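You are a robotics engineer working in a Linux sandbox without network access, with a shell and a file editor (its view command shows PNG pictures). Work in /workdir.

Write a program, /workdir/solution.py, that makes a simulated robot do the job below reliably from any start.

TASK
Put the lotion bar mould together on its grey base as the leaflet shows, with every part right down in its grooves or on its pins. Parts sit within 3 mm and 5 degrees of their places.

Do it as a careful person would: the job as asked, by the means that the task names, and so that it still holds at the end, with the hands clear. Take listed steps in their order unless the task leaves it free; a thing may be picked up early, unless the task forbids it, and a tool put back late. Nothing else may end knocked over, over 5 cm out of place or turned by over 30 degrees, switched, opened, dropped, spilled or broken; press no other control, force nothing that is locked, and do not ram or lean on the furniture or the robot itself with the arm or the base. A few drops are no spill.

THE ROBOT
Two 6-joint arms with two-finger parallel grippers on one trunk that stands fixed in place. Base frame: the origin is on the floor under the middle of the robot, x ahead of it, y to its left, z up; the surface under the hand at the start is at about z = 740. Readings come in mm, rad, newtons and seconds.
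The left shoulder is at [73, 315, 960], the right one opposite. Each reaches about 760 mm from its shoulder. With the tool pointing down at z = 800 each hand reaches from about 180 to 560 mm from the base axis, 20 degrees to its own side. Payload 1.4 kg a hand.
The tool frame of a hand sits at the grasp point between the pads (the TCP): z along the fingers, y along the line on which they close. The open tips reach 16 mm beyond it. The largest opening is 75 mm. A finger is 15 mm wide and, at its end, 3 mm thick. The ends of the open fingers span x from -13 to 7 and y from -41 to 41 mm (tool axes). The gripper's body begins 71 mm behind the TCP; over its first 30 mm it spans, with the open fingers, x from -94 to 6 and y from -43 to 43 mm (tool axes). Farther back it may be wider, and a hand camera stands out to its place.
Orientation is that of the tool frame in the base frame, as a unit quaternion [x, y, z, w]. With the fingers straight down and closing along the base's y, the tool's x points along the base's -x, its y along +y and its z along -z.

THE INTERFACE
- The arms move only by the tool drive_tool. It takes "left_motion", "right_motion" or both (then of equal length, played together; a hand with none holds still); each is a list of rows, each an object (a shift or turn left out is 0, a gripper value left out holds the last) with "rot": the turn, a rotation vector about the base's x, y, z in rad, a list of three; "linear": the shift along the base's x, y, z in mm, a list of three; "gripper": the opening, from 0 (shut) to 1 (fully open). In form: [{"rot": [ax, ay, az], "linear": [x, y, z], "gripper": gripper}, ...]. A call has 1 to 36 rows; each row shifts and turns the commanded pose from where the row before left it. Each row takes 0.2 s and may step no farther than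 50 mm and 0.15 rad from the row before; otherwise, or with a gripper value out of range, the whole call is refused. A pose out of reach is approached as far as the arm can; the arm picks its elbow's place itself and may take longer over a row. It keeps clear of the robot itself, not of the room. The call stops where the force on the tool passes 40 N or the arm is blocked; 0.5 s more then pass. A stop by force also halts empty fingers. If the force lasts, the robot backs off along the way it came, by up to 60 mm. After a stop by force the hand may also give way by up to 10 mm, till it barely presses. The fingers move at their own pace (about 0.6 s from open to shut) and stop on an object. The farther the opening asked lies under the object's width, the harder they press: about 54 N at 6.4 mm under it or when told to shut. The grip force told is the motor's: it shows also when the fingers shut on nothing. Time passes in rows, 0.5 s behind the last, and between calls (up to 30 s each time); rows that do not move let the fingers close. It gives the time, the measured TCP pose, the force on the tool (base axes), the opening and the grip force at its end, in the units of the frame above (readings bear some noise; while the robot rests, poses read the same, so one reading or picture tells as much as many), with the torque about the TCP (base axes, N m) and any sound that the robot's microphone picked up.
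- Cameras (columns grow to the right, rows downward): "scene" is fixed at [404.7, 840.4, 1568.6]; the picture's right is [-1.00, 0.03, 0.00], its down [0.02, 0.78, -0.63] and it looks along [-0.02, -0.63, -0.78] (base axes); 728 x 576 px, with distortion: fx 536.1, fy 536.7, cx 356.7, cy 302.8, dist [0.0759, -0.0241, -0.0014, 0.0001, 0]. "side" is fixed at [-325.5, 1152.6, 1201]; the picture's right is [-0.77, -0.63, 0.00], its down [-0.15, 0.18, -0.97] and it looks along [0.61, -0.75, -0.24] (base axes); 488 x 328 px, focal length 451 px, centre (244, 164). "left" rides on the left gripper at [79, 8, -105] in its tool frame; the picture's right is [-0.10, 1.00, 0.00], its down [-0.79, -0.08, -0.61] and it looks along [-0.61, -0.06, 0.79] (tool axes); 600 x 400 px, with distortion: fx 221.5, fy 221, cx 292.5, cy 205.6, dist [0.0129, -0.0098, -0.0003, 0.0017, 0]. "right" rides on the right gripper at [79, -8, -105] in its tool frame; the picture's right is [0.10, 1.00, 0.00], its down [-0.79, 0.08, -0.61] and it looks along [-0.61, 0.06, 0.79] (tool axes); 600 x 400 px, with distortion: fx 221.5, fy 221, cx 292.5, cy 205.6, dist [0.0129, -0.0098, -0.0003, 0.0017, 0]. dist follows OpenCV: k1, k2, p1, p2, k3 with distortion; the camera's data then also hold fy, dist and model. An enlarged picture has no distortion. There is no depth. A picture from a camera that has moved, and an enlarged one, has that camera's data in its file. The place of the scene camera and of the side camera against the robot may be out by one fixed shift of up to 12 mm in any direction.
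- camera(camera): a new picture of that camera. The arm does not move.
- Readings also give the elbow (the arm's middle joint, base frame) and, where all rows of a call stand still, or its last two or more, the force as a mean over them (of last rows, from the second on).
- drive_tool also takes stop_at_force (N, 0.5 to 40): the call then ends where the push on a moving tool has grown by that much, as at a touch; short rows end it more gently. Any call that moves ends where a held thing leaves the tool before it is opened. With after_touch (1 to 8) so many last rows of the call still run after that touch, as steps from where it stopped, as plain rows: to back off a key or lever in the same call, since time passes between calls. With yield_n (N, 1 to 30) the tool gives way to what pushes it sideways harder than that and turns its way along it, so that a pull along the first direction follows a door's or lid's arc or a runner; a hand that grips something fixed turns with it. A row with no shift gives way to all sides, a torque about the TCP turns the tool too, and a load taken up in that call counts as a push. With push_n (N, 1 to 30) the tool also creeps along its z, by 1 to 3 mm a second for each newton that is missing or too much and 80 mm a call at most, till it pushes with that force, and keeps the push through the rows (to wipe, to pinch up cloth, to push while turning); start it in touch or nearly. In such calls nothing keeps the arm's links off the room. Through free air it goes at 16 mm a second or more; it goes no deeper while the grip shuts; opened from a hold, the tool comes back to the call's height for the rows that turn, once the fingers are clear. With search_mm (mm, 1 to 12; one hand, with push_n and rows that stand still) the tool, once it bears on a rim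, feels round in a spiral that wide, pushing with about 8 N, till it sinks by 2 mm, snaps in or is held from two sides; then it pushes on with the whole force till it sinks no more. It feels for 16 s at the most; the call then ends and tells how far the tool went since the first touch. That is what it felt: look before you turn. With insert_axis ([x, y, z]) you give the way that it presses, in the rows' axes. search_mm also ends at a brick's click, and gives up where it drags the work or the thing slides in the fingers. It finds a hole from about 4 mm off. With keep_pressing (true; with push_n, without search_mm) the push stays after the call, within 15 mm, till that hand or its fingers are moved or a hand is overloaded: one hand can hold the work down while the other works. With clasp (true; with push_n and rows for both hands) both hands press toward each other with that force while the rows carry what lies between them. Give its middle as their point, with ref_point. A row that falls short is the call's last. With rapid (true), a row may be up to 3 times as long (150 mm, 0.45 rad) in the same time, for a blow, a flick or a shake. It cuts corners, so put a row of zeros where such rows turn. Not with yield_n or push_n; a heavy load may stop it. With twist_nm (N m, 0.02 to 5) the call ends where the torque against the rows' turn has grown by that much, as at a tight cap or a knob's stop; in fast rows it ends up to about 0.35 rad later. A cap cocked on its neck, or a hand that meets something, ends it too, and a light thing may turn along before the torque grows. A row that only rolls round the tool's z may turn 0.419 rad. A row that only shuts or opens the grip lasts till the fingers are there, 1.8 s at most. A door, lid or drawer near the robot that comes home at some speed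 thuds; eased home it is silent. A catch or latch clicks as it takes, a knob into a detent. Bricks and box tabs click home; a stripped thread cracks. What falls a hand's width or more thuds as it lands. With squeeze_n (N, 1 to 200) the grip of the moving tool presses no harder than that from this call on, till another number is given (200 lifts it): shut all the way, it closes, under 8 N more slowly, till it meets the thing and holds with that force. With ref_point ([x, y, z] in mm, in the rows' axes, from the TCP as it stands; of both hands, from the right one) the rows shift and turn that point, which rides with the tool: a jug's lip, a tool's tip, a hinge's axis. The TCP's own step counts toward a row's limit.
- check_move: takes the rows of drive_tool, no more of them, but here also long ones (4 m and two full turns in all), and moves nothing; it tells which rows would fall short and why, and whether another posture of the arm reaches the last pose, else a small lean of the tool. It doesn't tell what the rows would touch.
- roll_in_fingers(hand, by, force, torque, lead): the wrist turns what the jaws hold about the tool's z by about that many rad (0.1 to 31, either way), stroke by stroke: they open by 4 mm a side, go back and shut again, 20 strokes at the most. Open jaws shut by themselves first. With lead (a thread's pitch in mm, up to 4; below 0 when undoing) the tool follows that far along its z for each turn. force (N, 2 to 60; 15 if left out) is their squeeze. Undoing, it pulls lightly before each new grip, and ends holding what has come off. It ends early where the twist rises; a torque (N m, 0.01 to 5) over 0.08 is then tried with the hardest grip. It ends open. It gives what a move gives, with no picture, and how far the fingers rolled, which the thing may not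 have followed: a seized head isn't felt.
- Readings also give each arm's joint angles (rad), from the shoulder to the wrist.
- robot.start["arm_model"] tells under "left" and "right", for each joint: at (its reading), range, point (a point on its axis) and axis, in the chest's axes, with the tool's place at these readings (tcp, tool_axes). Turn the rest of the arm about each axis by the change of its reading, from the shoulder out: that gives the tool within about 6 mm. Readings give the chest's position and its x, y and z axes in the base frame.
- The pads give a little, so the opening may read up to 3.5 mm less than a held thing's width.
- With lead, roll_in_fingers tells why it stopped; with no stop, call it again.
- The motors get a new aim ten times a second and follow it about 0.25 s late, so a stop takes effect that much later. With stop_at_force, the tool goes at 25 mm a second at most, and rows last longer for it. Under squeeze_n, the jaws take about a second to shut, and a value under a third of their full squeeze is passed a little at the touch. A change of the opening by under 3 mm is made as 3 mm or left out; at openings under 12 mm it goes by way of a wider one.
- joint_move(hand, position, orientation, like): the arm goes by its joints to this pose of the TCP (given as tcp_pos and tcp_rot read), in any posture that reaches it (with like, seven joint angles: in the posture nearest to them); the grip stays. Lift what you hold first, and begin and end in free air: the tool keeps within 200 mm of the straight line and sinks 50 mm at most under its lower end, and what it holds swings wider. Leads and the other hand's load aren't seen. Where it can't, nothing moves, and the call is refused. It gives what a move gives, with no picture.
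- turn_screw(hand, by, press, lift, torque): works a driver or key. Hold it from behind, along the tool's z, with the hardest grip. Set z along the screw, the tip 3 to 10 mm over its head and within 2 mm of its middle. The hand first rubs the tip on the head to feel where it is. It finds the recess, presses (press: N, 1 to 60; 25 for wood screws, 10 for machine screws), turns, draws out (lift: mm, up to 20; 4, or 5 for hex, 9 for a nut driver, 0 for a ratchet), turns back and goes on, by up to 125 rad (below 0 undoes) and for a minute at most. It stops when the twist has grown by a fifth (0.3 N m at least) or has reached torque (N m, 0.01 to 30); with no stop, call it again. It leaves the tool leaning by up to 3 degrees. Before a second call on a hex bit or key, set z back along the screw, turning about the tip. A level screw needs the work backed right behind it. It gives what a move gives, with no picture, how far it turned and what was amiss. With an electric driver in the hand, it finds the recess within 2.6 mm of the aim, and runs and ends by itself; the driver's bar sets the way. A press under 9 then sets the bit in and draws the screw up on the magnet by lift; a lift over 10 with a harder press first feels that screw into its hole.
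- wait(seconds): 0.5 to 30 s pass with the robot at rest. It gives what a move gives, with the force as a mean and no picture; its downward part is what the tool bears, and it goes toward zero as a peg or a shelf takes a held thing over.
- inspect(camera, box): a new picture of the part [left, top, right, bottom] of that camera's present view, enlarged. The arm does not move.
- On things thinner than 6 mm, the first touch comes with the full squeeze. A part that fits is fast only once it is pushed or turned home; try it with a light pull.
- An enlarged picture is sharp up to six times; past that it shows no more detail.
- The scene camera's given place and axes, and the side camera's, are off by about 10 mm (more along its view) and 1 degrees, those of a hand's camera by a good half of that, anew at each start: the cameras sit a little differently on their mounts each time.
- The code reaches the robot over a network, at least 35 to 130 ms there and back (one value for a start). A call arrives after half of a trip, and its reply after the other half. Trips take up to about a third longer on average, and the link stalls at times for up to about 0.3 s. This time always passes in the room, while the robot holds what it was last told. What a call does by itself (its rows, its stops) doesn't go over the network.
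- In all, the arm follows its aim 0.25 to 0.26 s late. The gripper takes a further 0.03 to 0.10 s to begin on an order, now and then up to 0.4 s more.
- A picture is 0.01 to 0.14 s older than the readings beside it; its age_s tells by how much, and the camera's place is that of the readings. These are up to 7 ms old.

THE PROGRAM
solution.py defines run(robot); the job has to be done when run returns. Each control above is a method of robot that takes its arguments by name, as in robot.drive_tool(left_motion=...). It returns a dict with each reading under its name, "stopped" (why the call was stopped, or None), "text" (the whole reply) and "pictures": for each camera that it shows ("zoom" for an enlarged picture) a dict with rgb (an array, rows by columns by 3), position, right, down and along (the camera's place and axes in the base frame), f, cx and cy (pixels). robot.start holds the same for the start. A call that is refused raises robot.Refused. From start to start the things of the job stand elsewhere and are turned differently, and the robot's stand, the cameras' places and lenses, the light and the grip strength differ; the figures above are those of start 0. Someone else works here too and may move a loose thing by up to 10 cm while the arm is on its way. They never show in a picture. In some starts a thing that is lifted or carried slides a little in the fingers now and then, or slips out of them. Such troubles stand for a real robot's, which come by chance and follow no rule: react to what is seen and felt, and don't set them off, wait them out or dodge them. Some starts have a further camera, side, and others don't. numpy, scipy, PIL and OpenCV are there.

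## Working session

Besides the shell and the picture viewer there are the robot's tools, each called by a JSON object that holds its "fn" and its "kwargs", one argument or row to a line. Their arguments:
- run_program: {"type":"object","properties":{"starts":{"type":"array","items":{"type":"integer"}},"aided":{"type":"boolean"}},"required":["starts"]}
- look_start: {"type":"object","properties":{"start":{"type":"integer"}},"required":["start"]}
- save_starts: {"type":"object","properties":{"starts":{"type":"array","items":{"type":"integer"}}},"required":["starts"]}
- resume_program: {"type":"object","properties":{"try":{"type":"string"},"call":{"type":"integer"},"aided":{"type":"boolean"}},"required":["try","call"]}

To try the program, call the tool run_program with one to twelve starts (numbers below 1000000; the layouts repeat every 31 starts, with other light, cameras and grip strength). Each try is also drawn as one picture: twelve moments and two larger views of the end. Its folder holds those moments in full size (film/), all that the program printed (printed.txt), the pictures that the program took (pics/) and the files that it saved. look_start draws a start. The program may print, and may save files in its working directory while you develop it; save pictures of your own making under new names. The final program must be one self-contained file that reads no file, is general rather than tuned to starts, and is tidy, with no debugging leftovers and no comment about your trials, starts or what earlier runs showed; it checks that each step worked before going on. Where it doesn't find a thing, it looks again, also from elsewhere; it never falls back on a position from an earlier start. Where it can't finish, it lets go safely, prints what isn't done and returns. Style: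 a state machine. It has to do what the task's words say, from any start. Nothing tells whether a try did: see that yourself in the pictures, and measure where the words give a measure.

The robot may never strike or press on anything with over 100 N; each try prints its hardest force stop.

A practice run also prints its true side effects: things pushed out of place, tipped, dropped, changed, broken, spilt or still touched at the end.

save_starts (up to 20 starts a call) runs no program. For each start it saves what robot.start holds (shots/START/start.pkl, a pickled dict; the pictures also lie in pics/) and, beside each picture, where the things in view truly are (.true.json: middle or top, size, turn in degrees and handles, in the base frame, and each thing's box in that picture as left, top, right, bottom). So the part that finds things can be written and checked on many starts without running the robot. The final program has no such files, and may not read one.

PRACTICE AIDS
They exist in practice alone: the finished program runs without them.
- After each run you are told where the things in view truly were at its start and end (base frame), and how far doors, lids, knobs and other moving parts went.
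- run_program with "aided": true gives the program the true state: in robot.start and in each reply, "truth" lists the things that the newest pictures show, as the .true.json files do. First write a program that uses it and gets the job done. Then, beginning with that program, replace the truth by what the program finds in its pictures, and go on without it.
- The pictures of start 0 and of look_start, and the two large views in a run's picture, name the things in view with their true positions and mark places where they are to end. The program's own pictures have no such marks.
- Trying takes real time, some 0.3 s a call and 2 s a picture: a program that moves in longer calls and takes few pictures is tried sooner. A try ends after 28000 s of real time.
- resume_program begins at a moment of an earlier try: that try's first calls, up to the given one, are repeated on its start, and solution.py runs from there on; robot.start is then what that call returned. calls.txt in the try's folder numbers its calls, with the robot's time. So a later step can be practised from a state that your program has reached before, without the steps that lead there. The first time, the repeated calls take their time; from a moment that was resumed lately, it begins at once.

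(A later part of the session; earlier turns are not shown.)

```bash
cd /workdir; cat > summ.py <<'E'
import json,pickle,glob,os
for s in range(31):
    seen={}
    if not os.path.exists(f'shots/{s}'): continue
    for c in ['scene','left','right','side']:
        try: t=json.load(open(f'shots/{s}/pics/000_{c}.true.json'))
        except: continue
        for th in t['things']:
            seen[(th['name'],tuple(th.get('centre',th.get('top',[]))))]=th
    d=pickle.load(open(f'shots/{s}/start.pkl','rb'))
    td=[k[1] for k in seen if k[0]=='teal divider']
    b=(td[0][0],max(t[1] for t in td)+147)
    w=[(int(k[1][0]-b[0]),int(k[1][1]-b[1]),int(k[1][2]),int(th['yaw']),th['tilt']) for k,th in seen.items() if k[0]=='mould wall' and not (k[1][0]==b[0] and th['yaw']==0)]
    oth=set((k[0],int(k[1][0]-b[0]),int(k[1][1]-b[1]),th['yaw']) for k,th in seen.items() if k[0] not in('mould wall','mould base','mould kit board'))
    if s==0: o0=oth
    print(s,'base',b,'side' in d['pictures'],d['pictures']['scene']['position'].astype(int),int(d['pictures']['scene']['f']),w,oth^o0)
E
python3 summ.py
```

```text
0 base (452.0, 80.0) True [ 404  840 1568] 536 [(83, 463, 767, -88, 4), (47, 149, 770, -2, 0)] set()
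1 base (502.0, -20.0) True [ 340 1059 1710] 791 [] set()
2 base (552.0, -20.0) True [ 377  644 1657] 568 [(-19, 478, 761, -174, 0), (-20, 151, 770, -11, 0)] set()
3 base (552.0, 80.0) True [ 242  927 1411] 593 [(-65, 491, 761, 144, 0), (-61, 133, 770, 177, 0)] set()
4 base (502.0, 80.0) True [ 562  783 1514] 647 [] set()
5 base (552.0, -70.0) True [ 306  523 1705] 701 [(52, 250, 770, 172, 0), (-115, 147, 770, -178, 0)] set()
6 base (502.0, 30.0) True [ 372 -618 1587] 539 [(38, 493, 761, 174, 0), (32, 142, 770, 167, 0)] set()
7 base (452.0, 130.0) True [ 125  714 1555] 638 [] set()
8 base (552.0, -20.0) True [ 271  608 1642] 692 [(124, 402, 770, 35, 0)] set()
9 base (552.0, -20.0) True [ 350 -713 1532] 560 [(-12, 498, 761, 2, 0)] set()
10 base (502.0, 30.0) True [ 269  655 1625] 675 [] set()
11 base (502.0, 30.0) True [ 233  634 1623] 674 [] set()
12 base (452.0, 130.0) True [ 345  950 1444] 569 [(-54, 478, 761, 17, 0), (31, 143, 770, 12, 0)] set()
13 base (502.0, -170.0) True [  517 -1137  1701] 781 [(-96, 221, 770, 11, 0), (83, 125, 770, -179, 0), (-98, 154, 770, -3, 0)] set()
14 base (452.0, 130.0) True [ 347 -443 1682] 570 [(107, 392, 770, -117, 0)] set()
15 base (452.0, 130.0) True [ 595  835 1421] 643 [] set()
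16 base (502.0, 30.0) True [ 508  719 1603] 666 [] set()
17 base (502.0, 30.0) True [ 181  631 1621] 702 [(-109, 425, 770, 74, 6)] set()
18 base (552.0, -20.0) True [ 234  584 1673] 737 [(-58, 251, 770, 3, 0), (17, 196, 770, -4, 0)] set()
19 base (552.0, -70.0) True [ 150  439 1687] 772 [] set()
20 base (502.0, 130.0) True [ 396 -623 1581] 589 [(-49, 254, 770, -178, 0)] set()
21 base (502.0, 30.0) True [ 634  725 1541] 677 [(-30, 203, 770, 0, 0)] set()
22 base (552.0, -20.0) True [ 338  787 1460] 739 [(-59, 231, 770, 177, 0), (64, 160, 770, 179, 0)] set()
23 base (552.0, -20.0) True [ 128 -982 1694] 791 [(-116, 258, 770, 94, 0)] set()
24 base (452.0, 130.0) True [ 225 -397 1701] 593 [(128, 362, 770, -87, 0)] set()
25 base (552.0, 80.0) True [ 218  594 1714] 598 [(-58, 431, 769, 89, 6), (-77, 152, 770, -169, 0)] set()
26 base (552.0, -70.0) True [  30  362 1673] 528 [(-7, 235, 770, 177, 0)] set()
27 base (502.0, -70.0) True [  98  431 1678] 528 [(-98, 141, 770, 178, 0)] set()
28 base (552.0, -20.0) True [ 503 -790 1455] 570 [(-79, 409, 770, -97, 0), (-22, 190, 770, -4, 0)] set()
29 base (502.0, -70.0) True [ 346 -626 1629] 522 [] set()
30 base (502.0, 80.0) True [ 318 -632 1542] 621 [(-110, 404, 770, 114, 0), (41, 186, 770, 173, 0)] set()
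```

```bash
cd /workdir; python3 -c "
from PIL import Image
ss=[5,8,13,17,22,23,25,28,30]
W=Image.new('RGB',(728*3,576*3))
for i,s in enumerate(ss):
    im=Image.open(f'/workdir/shots/{s}/pics/000_scene.png'); W.paste(im,((i%3)*728,(i//3)*576))
W=W.resize((1820,1440),Image.LANCZOS)
W.save(f'/workdir/pics/m0.png')
"
cat > solution.py <<'E'
import numpy as np
def run(robot):
    s=robot.start
    cam=s['pictures']['scene']
    def proj(p):
        d=np.array(p,float)-cam['position']
        z=d@cam['along']
        return cam['cx']+cam['f']*(d@cam['right'])/z, cam['cy']+cam['f']*(d@cam['down'])/z
    r=robot.inspect(camera='scene',box=[30,150,290,450])
    print(r['text']); print({k:v for k,v in r['pictures']['zoom'].items() if k!='rgb'}, r['pictures']['zoom']['rgb'].shape)
    for box in ([80,290,200,420],[150,280,290,390],[130,200,260,330],[280,420,400,520],[280,340,420,470],[320,195,450,295],[295,280,435,380]):
        r=robot.inspect(camera='scene',box=box)
        print({k:v for k,v in r['pictures']['zoom'].items() if k!='rgb'}, r['pictures']['zoom']['rgb'].shape)
    print([a for a in dir(robot) if not a.startswith('_')])
E
```

```text
(no output)
```

View /workdir/pics/m0.png

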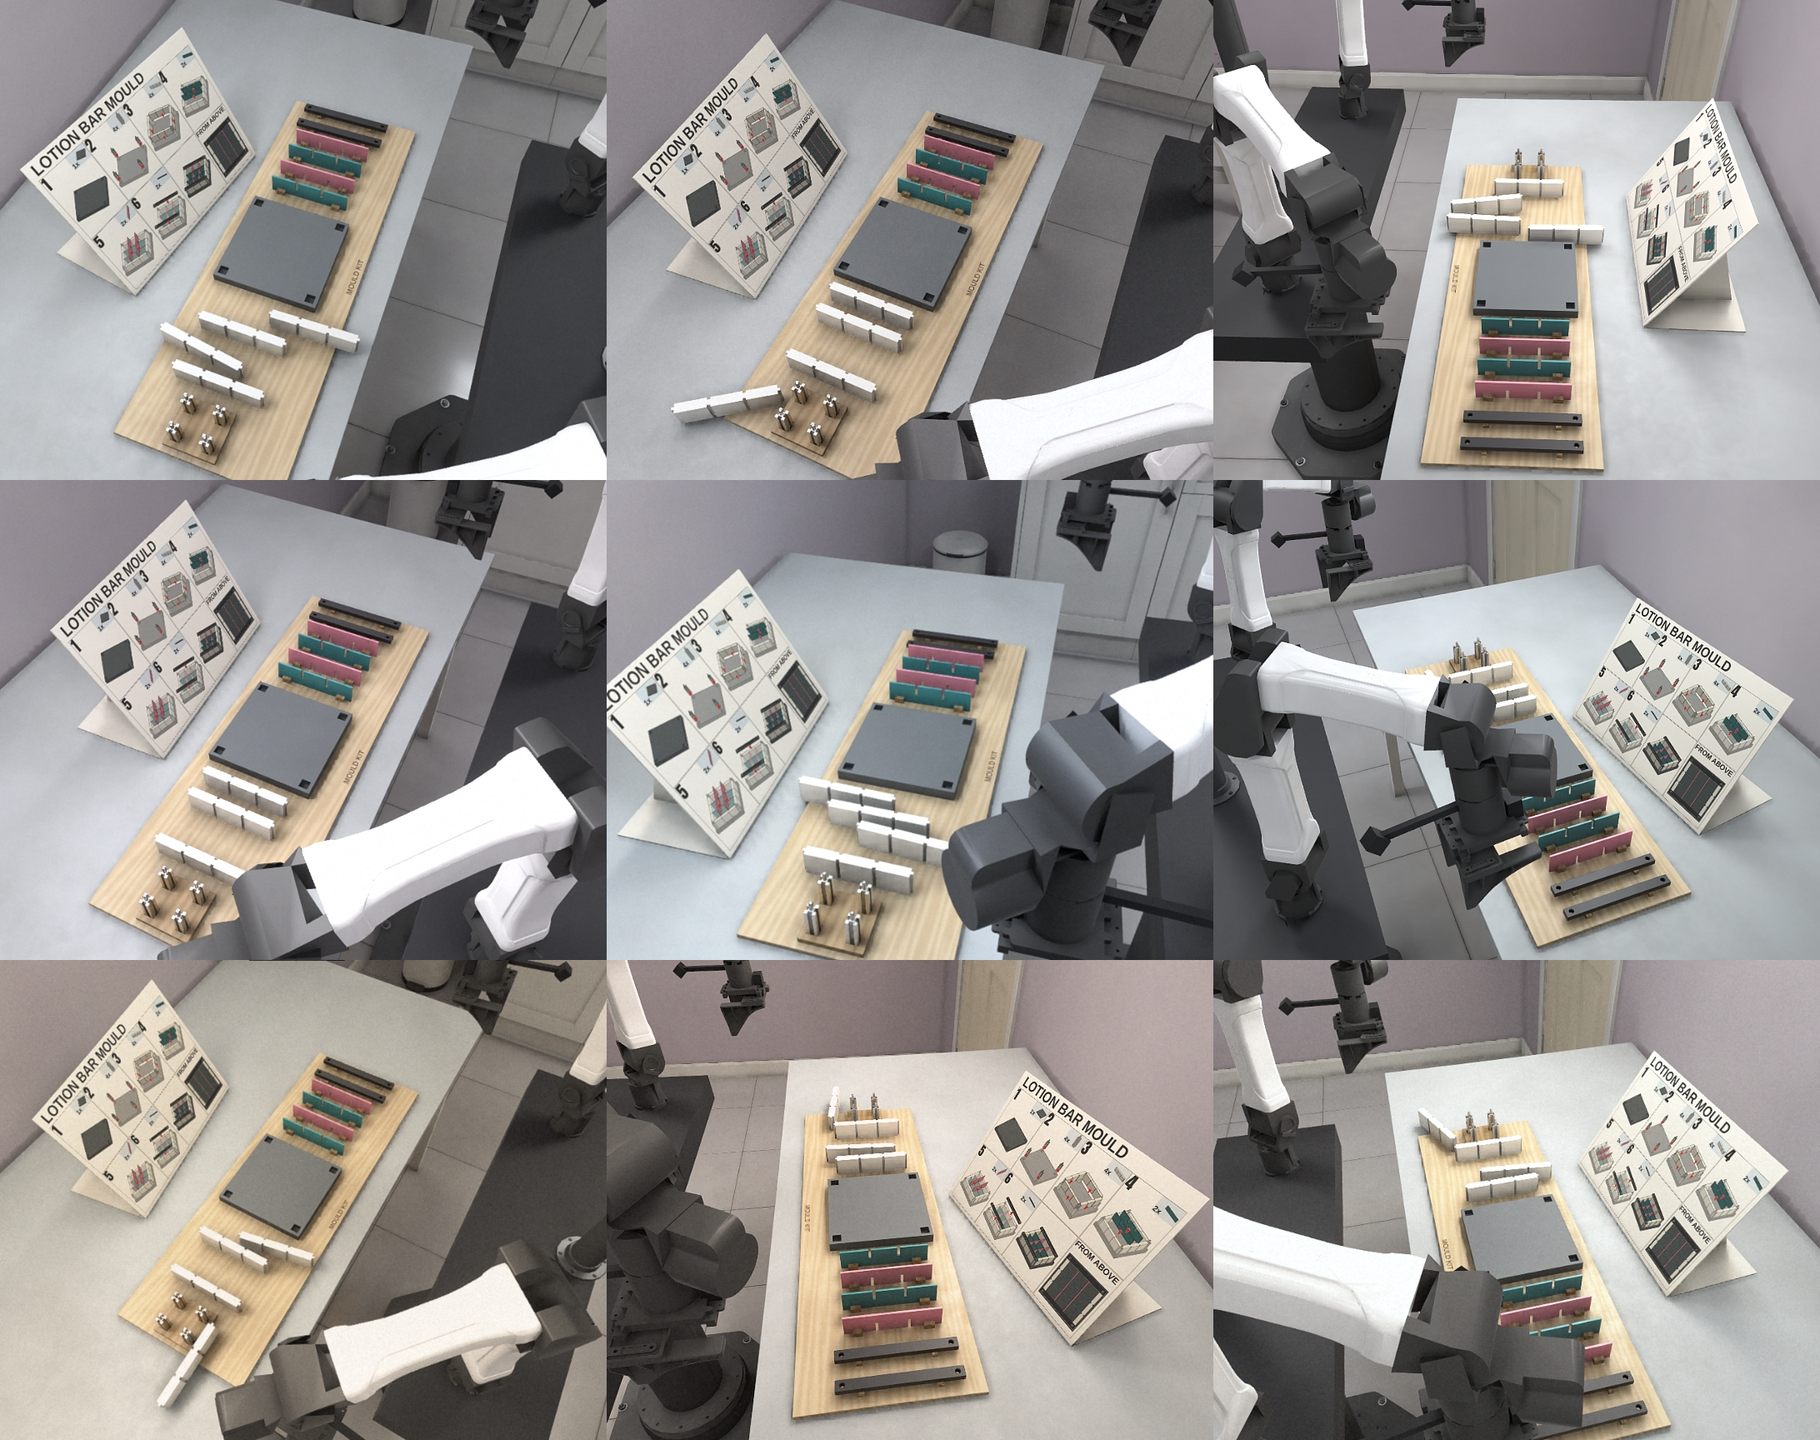

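{"fn": "run_program", "kwargs": {
  "starts": [1],
  "aided": true
}}

```text
start 1: the program ran to its end; ended at 1 s after 8 calls; force stops 0; side effects: none; picture: runs/004_start1/film.png
truly, at the start (base frame, mm): corner post middle [474.0, 372.0, 782.0], turned -90.0 degrees; corner post middle [474.0, 324.0, 782.0], turned -90.0 degrees; corner post middle [530.0, 372.0, 782.0], turned -90.0 degrees; corner post middle [530.0, 324.0, 782.0], turned -90.0 degrees; mould wall middle [502.0, 274.0, 770.0], turned 0.0 degrees; mould wall middle [502.0, 225.0, 770.0], turned 0.0 degrees; mould wall middle [502.0, 176.0, 770.0], turned 0.0 degrees; mould wall middle [502.0, 127.0, 770.0], turned 0.0 degrees; teal divider middle [502.0, -167.0, 770.0], turned 0.0 degrees; teal divider middle [502.0, -263.0, 770.0], turned 0.0 degrees; pink divider middle [502.0, -215.0, 770.0], turned 0.0 degrees; pink divider middle [502.0, -311.0, 770.0], turned 0.0 degrees; lock bar middle [502.0, -361.0, 762.0], turned 0.0 degrees; lock bar middle [502.0, -411.0, 762.0], turned 0.0 degrees; mould base middle [502.0, -20.0, 759.0], turned -90.0 degrees; mould kit board middle [487.0, -20.0, 750.0], turned -90.0 degrees
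truly, at the end (base frame, mm): corner post middle [474.0, 372.0, 782.0], turned -90.0 degrees; corner post middle [474.0, 324.0, 782.0], turned -90.0 degrees; corner post middle [530.0, 372.0, 782.0], turned -90.0 degrees; corner post middle [530.0, 324.0, 782.0], turned -90.0 degrees; mould wall middle [502.0, 274.0, 770.0], turned 0.0 degrees; mould wall middle [502.0, 225.0, 770.0], turned 0.0 degrees; mould wall middle [502.0, 176.0, 770.0], turned 0.0 degrees; mould wall middle [502.0, 127.0, 770.0], turned 0.0 degrees; teal divider middle [502.0, -167.0, 770.0], turned 0.0 degrees; teal divider middle [502.0, -263.0, 770.0], turned 0.0 degrees; pink divider middle [502.0, -215.0, 770.0], turned 0.0 degrees; pink divider middle [502.0, -311.0, 770.0], turned 0.0 degrees; lock bar middle [502.0, -361.0, 762.0], turned 0.0 degrees; lock bar middle [502.0, -411.0, 762.0], turned 0.0 degrees; mould base middle [502.0, -20.0, 759.0], turned -90.0 degrees; mould kit board middle [487.0, -20.0, 750.0], turned -90.0 degrees
1.92 times; it has an f, cx and cy of its own
{'position': array([ 340.5, 1059.2, 1710.7]), 'right': array([-0.9848, -0.1736,  0.    ]), 'down': array([-0.1112,  0.6306, -0.7681]), 'along': array([ 0.1334, -0.7564, -0.6403]), 'f': 1522.6, 'cx': 729.9, 'cy': 292.4, 'age_s': 0.094} (575, 728, 3)
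{'position': array([ 340.5, 1059.2, 1710.7]), 'right': array([-0.9848, -0.1736,  0.    ]), 'down': array([-0.1112,  0.6306, -0.7681]), 'along': array([ 0.1334, -0.7564, -0.6403]), 'f': 3515.2, 'cx': 1319.9, 'cy': 56.4, 'age_s': 0.09} (575, 728, 3)
{'position': array([ 340.5, 1059.2, 1710.7]), 'right': array([-0.9848, -0.1736,  0.    ]), 'down': array([-0.1112,  0.6306, -0.7681]), 'along': array([ 0.1334, -0.7564, -0.6403]), 'f': 4143.4, 'cx': 1076.9, 'cy': 118.9, 'age_s': 0.077} (575, 728, 3)
{'position': array([ 340.5, 1059.2, 1710.7]), 'right': array([-0.9848, -0.1736,  0.    ]), 'down': array([-0.1112,  0.6306, -0.7681]), 'along': array([ 0.1334, -0.7564, -0.6403]), 'f': 3512.8, 'cx': 1078.2, 'cy': 454.3, 'age_s': 0.097} (575, 728, 3)
{'position': array([ 340.5, 1059.2, 1710.7]), 'right': array([-0.9848, -0.1736,  0.    ]), 'down': array([-0.1112,  0.6306, -0.7681]), 'along': array([ 0.1334, -0.7564, -0.6403]), 'f': 4589.4, 'cx': 460.4, 'cy': -678.1, 'age_s': 0.094} (575, 728, 3)
{'position': array([ 340.5, 1059.2, 1710.7]), 'right': array([-0.9848, -0.1736,  0.    ]), 'down': array([-0.1112,  0.6306, -0.7681]), 'along': array([ 0.1334, -0.7564, -0.6403]), 'f': 3510.6, 'cx': 393.6, 'cy': -164.7, 'age_s': 0.081} (575, 728, 3)
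{'position': array([ 340.5, 1059.2, 1710.7]), 'right': array([-0.9848, -0.1736,  0.    ]), 'down': array([-0.1112,  0.6306, -0.7681]), 'along': array([ 0.1334, -0.7564, -0.6403]), 'f': 4435.4, 'cx': 205.6, 'cy': 610.2, 'age_s': 0.077} (575, 728, 3)
{'position': array([ 340.5, 1059.2, 1710.7]), 'right': array([-0.9848, -0.1736,  0.    ]), 'down': array([-0.1112,  0.6306, -0.7681]), 'along': array([ 0.1334, -0.7564, -0.6403]), 'f': 4118.8, 'cx': 320.8, 'cy': 145.9, 'age_s': 0.074} (575, 728, 3)
['Refused', 'start']
```

```bash
cd /workdir; ls -R runs/004_start1 | head -40; cat runs/004_start1/calls.txt; python3 -c "
from PIL import Image
import glob
fs=sorted(glob.glob('runs/004_start1/pics/*zoom*.png'))
print(fs)
for g in range(2):
  W=Image.new('RGB',(728*2,576*2))
  for i in range(4):
    W.paste(Image.open(fs[g*4+i]),((i%2)*728,(i//2)*576))
  W.save(f'pics/m{g}.png')
"
```

```text
runs/004_start1:
calls.txt
film
film.png
pics
printed.txt
solution.py

runs/004_start1/film:
00_0s.png
01_0s.png
02_0s.png
03_0s.png
04_0s.png
05_0s.png
06_1s.png
07_1s.png
08_1s.png
09_1s.png
10_1s.png
11_1s.png

runs/004_start1/pics:
000_left.json
000_left.png
000_right.json
000_right.png
000_scene.json
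000_scene.png
000_side.json
000_side.png
001_zoom.json
001_zoom.png
002_zoom.json
002_zoom.png
003_zoom.json
003_zoom.png
004_zoom.json
004_zoom.png
005_zoom.json
1 0.1 s inspect
2 0.2 s inspect
3 0.3 s inspect
4 0.5 s inspect
5 0.6 s inspect
6 0.7 s inspect
7 0.8 s inspect
8 1.0 s inspect
['runs/004_start1/pics/001_zoom.png', 'runs/004_start1/pics/002_zoom.png', 'runs/004_start1/pics/003_zoom.png', 'runs/004_start1/pics/004_zoom.png', 'runs/004_start1/pics/005_zoom.png', 'runs/004_start1/pics/006_zoom.png', 'runs/004_start1/pics/007_zoom.png', 'runs/004_start1/pics/008_zoom.png']
```

View /workdir/pics/m0.png

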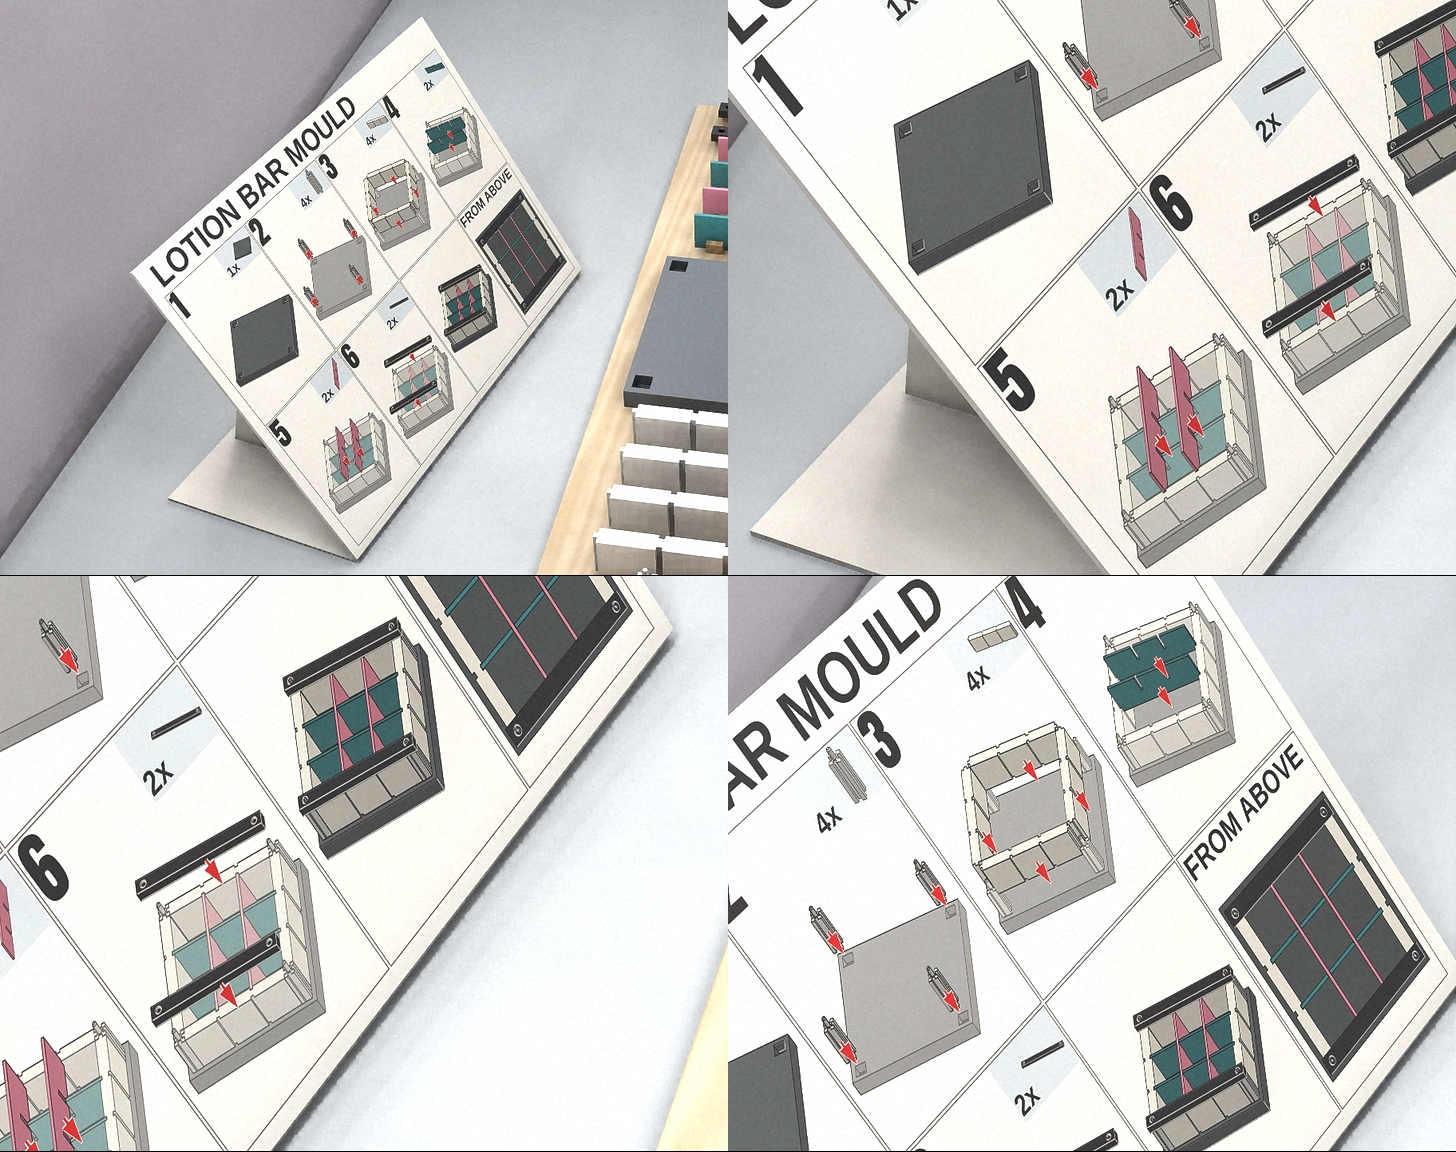

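View /workdir/pics/m1.png

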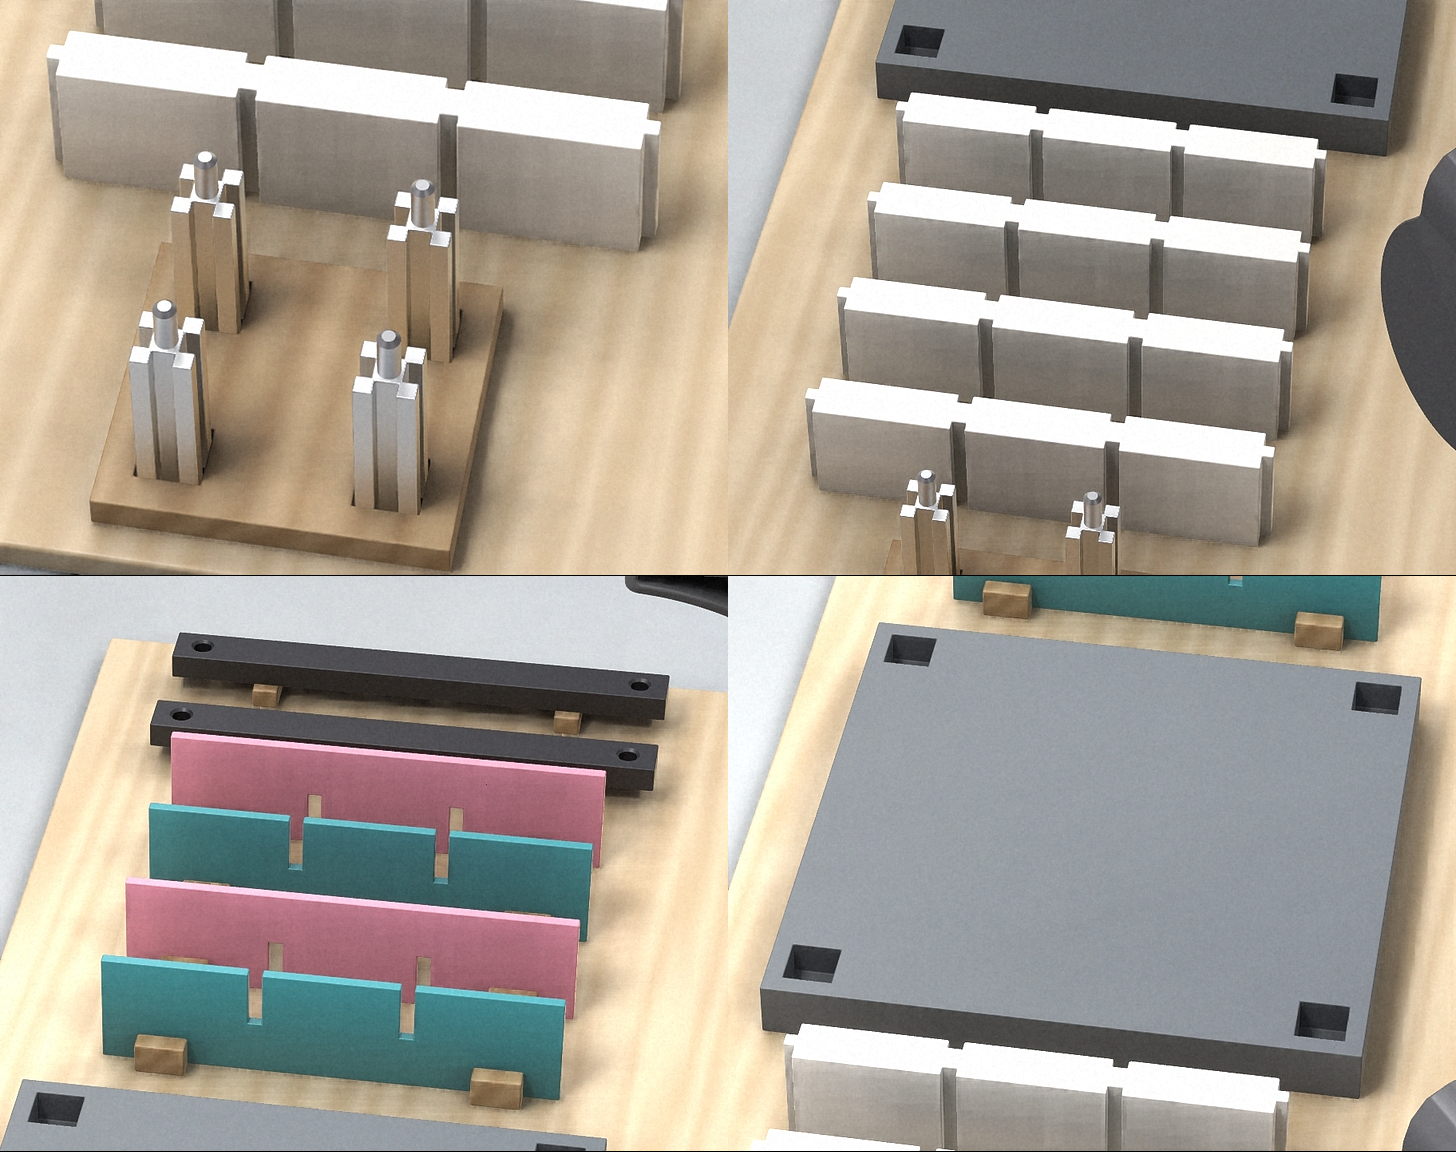

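```bash
cd /workdir; mkdir -p dev; cat > dev/kin.py <<'E'
import numpy as np, pickle
from scipy.spatial.transform import Rotation as Rot
def load(s): return pickle.load(open(f'/workdir/shots/{s}/start.pkl','rb'))
def rv(v): return Rot.from_rotvec(v).as_matrix()
class Kin:
    def __init__(s,start,hand):
        m=start['arm_model'][hand]
        idx=[0,1,3,4,5,6]
        s.c=np.array(start['chest position'])
        s.q0=np.array(m['at'])[idx]; s.rng=np.array(m['range'])[idx]
        s.P=np.array(m['point'])[idx]+s.c; s.A=np.array(m['axis'])[idx]; s.A/=np.linalg.norm(s.A,axis=1)[:,None]
        s.t=np.array(m['tcp'])+s.c; s.R=Rot.from_matrix(np.array(m['tool_axes']).T).as_matrix()
    def fk(s,q,full=False):
        R=np.eye(3);t=np.zeros(3);Ps=[];As=[]
        for i in range(6):
            Ps.append(R@s.P[i]+t);As.append(R@s.A[i])
            r=rv(s.A[i]*(q[i]-s.q0[i])); t=t+R@(s.P[i]-r@s.P[i]); R=R@r
        p=R@s.t+t
        if full: return p,R@s.R,np.array(Ps),np.array(As)
        return p,R@s.R
if __name__=='__main__':
    np.set_printoptions(precision=2,suppress=True)
    for st in (0,1,7):
      for h in ('left','right'):
        k=Kin(load(st),h)
        p,R,P,A=k.fk([0,0,np.pi/2,0,np.pi/2,0],True)
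        print(st,h,p,R.round(3).tolist());print(np.c_[P,A])
E
python3 dev/kin.py | head -30
cat > solution.py <<'E'
import numpy as np, time, os, sys
from scipy.spatial.transform import Rotation as Rot
def run(robot):
    print(os.getcwd(), os.cpu_count(), os.path.exists('/workdir/dev/kin.py'), sys.version)
    s=robot.start
    p=np.array(s['left_tcp_pos']); R=Rot.from_quat(s['left_tcp_rot'])
    R0=Rot.from_quat([0,1,0,0])
    for tgt,yaw,lean in [((526,191,800),0,0),((560,191,800),0,0),((588,66,800),0,0),((588,66,800),-90,0),((588,66,800),90,0),((638,66,800),0,-30),((700,66,800),0,-45)]:
        Rt=Rot.from_euler('z',yaw,degrees=True)*Rot.from_euler('y',lean,degrees=True)*R0
        r=robot.check_move(left_motion=[{'linear':list(np.array(tgt)-p),'rot':list((Rt*R.inv()).as_rotvec())}])
        print(tgt,yaw,lean,r['text'], {k:v for k,v in r.items() if k!='text'})
    t=time.time()
    r=robot.drive_tool(left_motion=[{'linear':[20,-20,0]}]*5)
    print(time.time()-t, r['text'], list(r['pictures']))
    for i in range(3):
        t=time.time()
        r=robot.drive_tool(left_motion=[{'linear':[0,0,0]}])
        print(time.time()-t, r['t'],r['left_tcp_pos'],r['left_tcp_rot'])
    for d in [(1,0,0)]*8+[(-1,0,0)]*8+[(0,1,0)]*8+[(0,-1,0)]*8+[(0,0,1)]*8+[(0,0,-1)]*8:
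        t=time.time()
        r=robot.drive_tool(left_motion=[{'linear':list(d)}])
        print(d,round(time.time()-t,2), r['t'],r['left_tcp_pos'],r['left_tcp_rot'],r['left_ft_force'],r['left_joint angles'])
E
```

```text
0 left [ 565.28  300.08 1239.86] [[-0.0, 0.0, 1.0], [0.0, 1.0, -0.0], [-1.0, 0.0, -0.0]]
[[  60.    300.1   919.      0.      0.     -1.  ]
 [  79.97  300.06  959.9     0.      1.      0.  ]
 [  79.96  300.06 1223.9     0.      1.      0.  ]
 [ 325.02  300.01 1283.85    0.      1.      0.  ]
 [ 398.99  300.13 1323.34    0.     -0.      1.  ]
 [ 434.33  300.07 1283.86   -1.      0.      0.  ]]
0 right [ 565.33 -299.91 1239.86] [[-0.0, -0.0, 1.0], [0.0, 1.0, 0.0], [-1.0, 0.0, -0.0]]
[[  60.   -299.9   919.      0.      0.      1.  ]
 [  80.05 -299.87  959.9    -0.      1.      0.  ]
 [  80.01 -299.87 1223.94   -0.      1.      0.  ]
 [ 325.04 -299.89 1283.85   -0.      1.     -0.  ]
 [ 399.01 -299.9  1323.31   -0.     -0.     -1.  ]
 [ 434.25 -299.85 1283.85    1.     -0.     -0.  ]]
1 left [ 565.32  299.99 1239.95] [[-0.0, -0.0, 1.0], [0.0, 1.0, 0.0], [-1.0, 0.0, -0.0]]
[[  60.    300.    919.1     0.      0.     -1.  ]
 [  79.98  299.95  960.      0.      1.      0.  ]
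 [  79.97  300.   1224.04    0.      1.     -0.  ]
 [ 325.05  300.01 1283.96    0.      1.      0.  ]
 [ 398.98  299.96 1323.42    0.     -0.      1.  ]
 [ 434.36  299.98 1283.92   -1.     -0.      0.  ]]
1 right [ 565.3  -299.97 1240.11] [[0.0, 0.0, 1.0], [-0.0, 1.0, -0.0], [-1.0, -0.0, 0.0]]
[[  60.   -300.    919.1     0.      0.      1.  ]
 [  80.   -299.95  960.     -0.      1.      0.  ]
 [  79.98 -299.99 1223.99   -0.      1.      0.  ]
 [ 324.98 -299.9  1284.04   -0.      1.      0.  ]
 [ 399.06 -299.94 1323.54   -0.     -0.     -1.  ]
 [ 434.28 -299.97 1284.08    1.     -0.      0.  ]]
7 left [ 565.36  300.05 1240.04] [[0.0, 0.0, 1.0], [-0.0, 1.0, -0.0], [-1.0, -0.0, 0.0]]
[[  60.1   300.    919.1     0.      0.     -1.  ]
```

{"fn": "run_program", "kwargs": {
  "starts": [1]
}}

```text
start 1: the program ran to its end; ended at 44 s after 59 calls; force stops 0; side effects: none; picture: runs/005_start1/film.png
truly, at the start (base frame, mm): corner post middle [474.0, 372.0, 782.0], turned -90.0 degrees; corner post middle [474.0, 324.0, 782.0], turned -90.0 degrees; corner post middle [530.0, 372.0, 782.0], turned -90.0 degrees; corner post middle [530.0, 324.0, 782.0], turned -90.0 degrees; mould wall middle [502.0, 274.0, 770.0], turned 0.0 degrees; mould wall middle [502.0, 225.0, 770.0], turned 0.0 degrees; mould wall middle [502.0, 176.0, 770.0], turned 0.0 degrees; mould wall middle [502.0, 127.0, 770.0], turned 0.0 degrees; teal divider middle [502.0, -167.0, 770.0], turned 0.0 degrees; teal divider middle [502.0, -263.0, 770.0], turned 0.0 degrees; pink divider middle [502.0, -215.0, 770.0], turned 0.0 degrees; pink divider middle [502.0, -311.0, 770.0], turned 0.0 degrees; lock bar middle [502.0, -361.0, 762.0], turned 0.0 degrees; lock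 bar middle [502.0, -411.0, 762.0], turned 0.0 degrees; mould base middle [502.0, -20.0, 759.0], turned -90.0 degrees; mould kit board middle [487.0, -20.0, 750.0], turned -90.0 degrees
truly, at the end (base frame, mm): corner post middle [474.0, 372.0, 782.0], turned -90.0 degrees; corner post middle [474.0, 324.0, 782.0], turned -90.0 degrees; corner post middle [530.0, 372.0, 782.0], turned -90.0 degrees; corner post middle [530.0, 324.0, 782.0], turned -90.0 degrees; mould wall middle [502.0, 274.0, 770.0], turned 0.0 degrees; mould wall middle [502.0, 225.0, 770.0], turned 0.0 degrees; mould wall middle [502.0, 176.0, 770.0], turned 0.0 degrees; mould wall middle [502.0, 127.0, 770.0], turned 0.0 degrees; teal divider middle [502.0, -167.0, 770.0], turned 0.0 degrees; teal divider middle [502.0, -263.0, 770.0], turned 0.0 degrees; pink divider middle [502.0, -215.0, 770.0], turned 0.0 degrees; pink divider middle [502.0, -311.0, 770.0], turned 0.0 degrees; lock bar middle [502.0, -361.0, 762.0], turned 0.0 degrees; lock bar middle [502.0, -411.0, 762.0], turned 0.0 degrees; mould base middle [502.0, -20.0, 759.0], turned -90.0 degrees; mould kit board middle [487.0, -20.0, 750.0], turned -90.0 degrees
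318, 1.58, -0.239]
(0, -1, 0) 0.48 30.1 [350.3, 382.9, 968.6] [-0.001, 1.0, 0.004, -0.004] [1.9, 1.1, -0.4] [-0.239, 0.283, 0.0, 1.548, 1.318, 1.58, -0.237]
(0, -1, 0) 0.43 30.9 [350.5, 381.5, 968.5] [-0.001, 1.0, 0.004, -0.004] [0.9, 1.7, 0.4] [-0.236, 0.283, 0.0, 1.548, 1.318, 1.58, -0.234]
(0, 0, 1) 0.45 31.7 [350.5, 381.6, 968.5] [-0.001, 1.0, 0.004, -0.004] [0.3, 2.0, 0.2] [-0.236, 0.283, 0.0, 1.548, 1.318, 1.58, -0.234]
(0, 0, 1) 0.45 32.5 [350.4, 381.5, 968.6] [-0.001, 1.0, 0.004, -0.004] [0.4, 1.8, -0.6] [-0.236, 0.283, 0.0, 1.548, 1.318, 1.58, -0.234]
(0, 0, 1) 0.43 33.4 [350.6, 381.4, 969.2] [-0.001, 1.0, 0.004, -0.004] [-0.3, 0.3, -0.8] [-0.236, 0.283, 0.0, 1.545, 1.321, 1.58, -0.234]
(0, 0, 1) 0.44 34.2 [350.8, 381.7, 970.2] [-0.001, 1.0, 0.004, -0.003] [-0.1, 0.6, -0.4] [-0.236, 0.283, 0.0, 1.541, 1.323, 1.58, -0.234]
(0, 0, 1) 0.84 35.0 [351.1, 381.5, 971.7] [-0.001, 1.0, 0.004, -0.003] [0.5, 0.6, -2.8] [-0.236, 0.283, 0.0, 1.534, 1.328, 1.58, -0.234]
(0, 0, 1) 0.43 35.8 [350.6, 381.4, 972.0] [-0.001, 1.0, 0.004, -0.003] [-0.3, 0.4, -1.7] [-0.236, 0.283, 0.0, 1.536, 1.33, 1.58, -0.234]
(0, 0, 1) 0.43 36.6 [351.1, 381.6, 973.1] [-0.001, 1.0, 0.004, -0.003] [-0.5, -0.2, -1.3] [-0.236, 0.283, 0.0, 1.531, 1.333, 1.58, -0.232]
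(0, 0, 1) 0.46 37.4 [350.6, 381.4, 973.6] [-0.001, 1.0, 0.003, -0.003] [0.1, 0.5, -1.2] [-0.236, 0.283, 0.0, 1.529, 1.337, 1.58, -0.232]
(0, 0, -1) 0.45 38.2 [350.8, 381.4, 973.6] [-0.001, 1.0, 0.003, -0.003] [-0.9, 0.8, -1.3] [-0.234, 0.283, 0.0, 1.529, 1.335, 1.58, -0.232]
(0, 0, -1) 0.45 39.0 [350.8, 381.4, 973.6] [-0.001, 1.0, 0.003, -0.003] [-0.4, 0.2, 0.2] [-0.234, 0.283, 0.0, 1.529, 1.335, 1.58, -0.232]
(0, 0, -1) 0.46 39.9 [350.8, 381.4, 973.5] [-0.001, 1.0, 0.003, -0.003] [1.4, 1.3, -0.1] [-0.234, 0.283, 0.0, 1.529, 1.335, 1.58, -0.232]
(0, 0, -1) 0.74 40.7 [350.7, 381.8, 973.6] [-0.001, 1.0, 0.003, -0.003] [0.8, 1.7, -0.2] [-0.236, 0.283, 0.0, 1.529, 1.335, 1.58, -0.234]
(0, 0, -1) 0.44 41.5 [349.7, 381.6, 972.5] [-0.002, 1.0, 0.003, -0.004] [2.6, 0.7, 2.1] [-0.236, 0.279, 0.0, 1.536, 1.332, 1.58, -0.232]
(0, 0, -1) 0.42 42.3 [349.5, 381.0, 971.0] [-0.001, 1.0, 0.004, -0.005] [-5.1, -0.2, -1.7] [-0.234, 0.281, 0.0, 1.541, 1.328, 1.58, -0.232]
(0, 0, -1) 0.42 43.1 [350.1, 381.5, 970.7] [-0.002, 1.0, 0.004, -0.004] [1.9, 1.4, 1.0] [-0.236, 0.281, 0.0, 1.543, 1.325, 1.58, -0.232]
(0, 0, -1) 0.42 43.9 [349.8, 382.0, 969.7] [-0.003, 1.0, 0.004, -0.004] [-4.6, -2.5, -1.1] [-0.237, 0.281, 0.0, 1.546, 1.321, 1.58, -0.232]
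```

```bash
cd /workdir; head -62 runs/005_start1/printed.txt | cut -c1-330
```

```text
/workdir/runs/005_start1 2 True 3.13.15 (main, Aug  5 2026, 12:25:43) [GCC 15.3.0]
(526, 191, 800) 0 0 every row is in reach {'stopped': None, 'every row is in reach': '', 'pictures': {}}
(560, 191, 800) 0 0 left hand would fall short: row 1 (row 1: the arm can't take that pose from this posture; short by 34.0 mm and 0.0 rad; no clear posture reaches the last pose from here; it does with the tool turned by [0.192, -0.192, 0.0] rad about the base axes) {'stopped': None, 'left hand would fall short': "row 1 (row 1:
(588, 66, 800) 0 0 left hand would fall short: row 1 (row 1: joint 4 at its end (1 is at the shoulder); short by 115.0 mm and 0.0 rad; no clear posture reaches the last pose from here; it does with the tool turned by [0.0, -0.524, 0.0] rad about the base axes) {'stopped': None, 'left hand would fall short': 'row 1 (row 1: joint 
(588, 66, 800) -90 0 left hand would fall short: row 1 (row 1: joint 4 at its end (1 is at the shoulder); short by 94.0 mm and 0.262 rad; no clear posture reaches the last pose from here; it does with the tool turned by [0.0, -0.524, 0.0] rad about the base axes) {'stopped': None, 'left hand would fall short': 'row 1 (row 1: joi
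(588, 66, 800) 90 0 left hand would fall short: row 1 (row 1: joint 4 at its end (1 is at the shoulder); short by 47.0 mm and 0.122 rad; no clear posture reaches the last pose from here; it does with the tool turned by [0.0, -0.262, 0.0] rad about the base axes) {'stopped': None, 'left hand would fall short': 'row 1 (row 1: join
(638, 66, 800) 0 -30 left hand would fall short: row 1 (row 1: the arm is stretched; short by 25.0 mm and 0.017 rad; no clear posture reaches the last pose from here; it does with the tool turned by [0.0, -0.262, 0.0] rad about the base axes) {'stopped': None, 'left hand would fall short': 'row 1 (row 1: the arm is stretched; sh
(700, 66, 800) 0 -45 left hand would fall short: row 1 (row 1: the arm is stretched; short by 26.0 mm and 0.035 rad; no clear posture reaches the last pose from here; it does with the tool turned by [0.0, -0.524, 0.0] rad about the base axes) {'stopped': None, 'left hand would fall short': 'row 1 (row 1: the arm is stretched; sh
0.8919253349304199 t: 2.4
left_tcp_pos: [350.9, 380.7, 972.0]
left_tcp_rot: [-0.001, 1.0, 0.004, 0.002]
left_ft_force: [-5.1, -0.4, -2.6]
left_wrist_torque: [-0.01, -0.12, -0.07]
left_width: 75.0
left_grip_force: 0.0
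left_joint angles: [-0.232, 0.272, 0.0, 1.546, 1.318, 1.58, -0.23]
left_elbow: [149.0, 321.1, 1214.2]
right_tcp_pos: [309.2, -125.6, 970.6]
right_tcp_rot: [0.0, 1.0, 0.005, 0.001]
right_ft_force: [-0.1, 0.6, -1.1]
right_wrist_torque: [0.01, -0.02, 0.03]
right_width: 75.0
right_grip_force: 0.0
right_joint angles: [0.532, 0.258, 0.0, 1.571, 1.306, 1.562, 0.534]
right_elbow: [135.2, -255.8, 1215.0]
left joints allow a turn about the tool's z of: [1.92, -2.443]
chest position: [-0.0, 0.0, 960.0]
chest axes: [[1.0, 0.0, 0.0], [0.0, 1.0, 0.0], [0.0, 0.0, 1.0]] []
0.47414088249206543 3.2 [351.2, 380.9, 972.0] [-0.001, 1.0, 0.004, 0.003]
0.4946713447570801 4.0 [351.2, 380.9, 972.0] [-0.001, 1.0, 0.004, 0.003]
0.5756497383117676 4.8 [351.2, 380.9, 972.0] [-0.001, 1.0, 0.004, 0.003]
(1, 0, 0) 0.53 5.6 [351.6, 380.9, 971.1] [-0.001, 1.0, 0.004, 0.002] [-1.9, -0.4, -1.4] [-0.232, 0.276, 0.0, 1.546, 1.316, 1.578, -0.232]
(1, 0, 0) 0.95 6.4 [352.7, 380.7, 971.1] [-0.001, 1.0, 0.004, 0.002] [-2.1, -0.7, -1.8] [-0.232, 0.279, 0.0, 1.539, 1.318, 1.578, -0.229]
(1, 0, 0) 0.45 7.2 [353.5, 380.9, 970.5] [-0.002, 1.0, 0.004, 0.001] [-2.4, 0.2, -0.6] [-0.232, 0.284, 0.0, 1.536, 1.318, 1.578, -0.229]
(1, 0, 0) 0.44 8.1 [354.2, 380.8, 970.7] [-0.001, 1.0, 0.004, 0.001] [-6.8, -1.3, -3.3] [-0.23, 0.288, 0.0, 1.532, 1.319, 1.578, -0.229]
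(1, 0, 0) 0.44 8.9 [354.6, 380.8, 969.7] [-0.002, 1.0, 0.003, 0.0] [-1.9, -1.0, -1.4] [-0.23, 0.291, 0.0, 1.532, 1.318, 1.578, -0.227]
(1, 0, 0) 0.46 9.7 [356.7, 380.9, 970.6] [-0.002, 1.0, 0.004, 0.001] [-2.0, 1.0, 1.1] [-0.23, 0.297, 0.0, 1.52, 1.321, 1.578, -0.227]
(1, 0, 0) 0.46 10.5 [357.2, 381.1, 971.1] [-0.002, 1.0, 0.004, 0.001] [-3.2, -0.4, -1.7] [-0.23, 0.298, 0.0, 1.515, 1.323, 1.578, -0.227]
(1, 0, 0) 0.46 11.3 [358.2, 380.9, 970.3] [-0.002, 1.0, 0.004, 0.001] [-2.9, -0.8, -1.2] [-0.229, 0.302, 0.0, 1.513, 1.323, 1.578, -0.225]
(-1, 0, 0) 0.81 12.1 [358.1, 381.4, 970.4] [-0.002, 1.0, 0.004, 0.001] [3.3, 1.8, 1.6] [-0.23, 0.3, 0.0, 1.515, 1.321, 1.58, -0.227]
(-1, 0, 0) 0.44 12.9 [357.4, 381.1, 970.2] [-0.003, 1.0, 0.004, 0.0] [2.1, 1.3, 0.5] [-0.23, 0.3, 0.0, 1.517, 1.323, 1.58, -0.227]
(-1, 0, 0) 0.45 13.8 [355.3, 381.0, 968.4] [-0.002, 1.0, 0.004, -0.003] [3.7, 0.9, 0.5] [-0.23, 0.3, 0.0, 1.525, 1.321, 1.58, -0.225]
(-1, 0, 0) 0.42 14.6 [354.1, 381.1, 968.3] [-0.003, 1.0, 0.003, -0.004] [2.1, 1.0, 0.7] [-0.232, 0.297, 0.0, 1.531, 1.321, 1.58, -0.227]
(-1, 0, 0) 0.44 15.4 [352.9, 380.2, 968.0] [-0.002, 1.0, 0.003, -0.005] [-2.7, -0.7, -1.3] [-0.23, 0.293, 0.0, 1.538, 1.319, 1.58, -0.227]
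(-1, 0, 0) 0.43 16.2 [352.2, 380.9, 968.1] [-0.003, 1.0, 0.003, -0.005] [1.7, 0.4, 0.8] [-0.234, 0.291, 0.0, 1.539, 1.319, 1.58, -0.227]
(-1, 0, 0) 0.45 17.0 [350.9, 380.5, 967.8] [-0.003, 1.0, 0.003, -0.006] [2.7, -0.5, 1.3] [-0.234, 0.286, 0.0, 1.546, 1.318, 1.58, -0.227]
(-1, 0, 0) 0.83 17.8 [350.5, 380.6, 968.1] [-0.003, 1.0, 0.003, -0.005] [5.7, 1.2, 2.2] [-0.234, 0.284, 0.0, 1.548, 1.318, 1.58, -0.227]
(0, 1, 0) 0.51 18.7 [349.7, 381.5, 967.4] [-0.003, 1.0, 0.003, -0.007] [-4.9, -2.3, -2.3] [-0.236, 0.284, 0.0, 1.55, 1.318, 1.58, -0.23]
(0, 1, 0) 0.45 19.5 [349.6, 382.3, 967.8] [-0.004, 1.0, 0.003, -0.006] [0.5, -0.1, -0.4] [-0.239, 0.284, 0.0, 1.55, 1.318, 1.58, -0.232]
(0, 1, 0) 0.45 20.4 [349.2, 383.1, 967.7] [-0.004, 1.0, 0.003, -0.006] [0.6, 0.2, -0.9] [-0.241, 0.284, 0.0, 1.55, 1.318, 1.58, -0.236]
(0, 1, 0) 0.43 21.2 [349.1, 384.1, 967.6] [-0.004, 1.0, 0.003, -0.006] [1.5, -0.6, -0.1] [-0.244, 0.284, 0.0, 1.55, 1.318, 1.58, -0.237]
(0, 1, 0) 0.41 22.0 [349.1, 385.0, 967.7] [-0.004, 1.0, 0.003, -0.006] [0.1, -0.7, -1.0] [-0.246, 0.284, 0.0, 1.55, 1.318, 1.58, -0.241]
(0, 1, 0) 0.42 22.8 [349.5, 386.0, 968.1] [-0.003, 1.0, 0.003, -0.005] [-0.9, 0.4, -1.6] [-0.25, 0.284, 0.0, 1.548, 1.318, 1.58, -0.243]
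(0, 1, 0) 0.71 23.6 [349.0, 387.6, 967.9] [-0.003, 1.0, 0.003, -0.005] [-4.4, -2.3, -1.1] [-0.255, 0.284, 0.0, 1.548, 1.318, 1.58, -0.248]
(0, 1, 0) 0.44 24.4 [348.5, 388.7, 968.4] [-0.003, 1.0, 0.003, -0.005] [-0.3, -0.7, -0.7] [-0.257, 0.284, 0.0, 1.548, 1.318, 1.58, -0.25]
(0, -1, 0) 0.44 25.2 [349.0, 387.8, 968.1] [-0.003, 1.0, 0.003, -0.005] [-3.3, -0.9, -0.3] [-0.255, 0.284, 0.0, 1.548, 1.318, 1.58, -0.25]
(0, -1, 0) 0.49 26.0 [348.9, 387.4, 968.3] [-0.003, 1.0, 0.003, -0.005] [0.5, 0.6, -0.7] [-0.253, 0.284, 0.0, 1.548, 1.318, 1.58, -0.25]
(0, -1, 0) 0.44 26.9 [349.1, 387.1, 968.4] [-0.002, 1.0, 0.003, -0.005] [-0.6, 0.0, -0.6] [-0.253, 0.284, 0.0, 1.548, 1.318, 1.58, -0.248]
(0, -1, 0) 0.46 27.7 [349.4, 386.3, 968.2] [-0.002, 1.0, 0.003, -0.005] [-0.7, 0.5, -0.4] [-0.25, 0.284, 0.0, 1.548, 1.318, 1.58, -0.246]
(0, -1, 0) 0.43 28.5 [349.7, 385.0, 968.2] [-0.002, 1.0, 0.003, -0.005] [-0.3, -0.3, -0.9] [-0.246, 0.284, 0.0, 1.548, 1.318, 1.58, -0.243]
(0, -1, 0) 0.82 29.3 [349.9, 383.9, 968.2] [-0.002, 1.0, 0.003, -0.005] [-1.3, 0.5, -0.3] [-0.243, 0.284, 0.0, 1.548, 1.318, 1.58, -0.239]
(0, -1, 0) 0.48 30.1 [350.3, 382.9, 968.6] [-0.001, 1.0, 0.004, -0.004] [1.9, 1.1, -0.4] [-0.239, 0.283, 0.0, 1.548, 1.318, 1.58, -0.237]
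```

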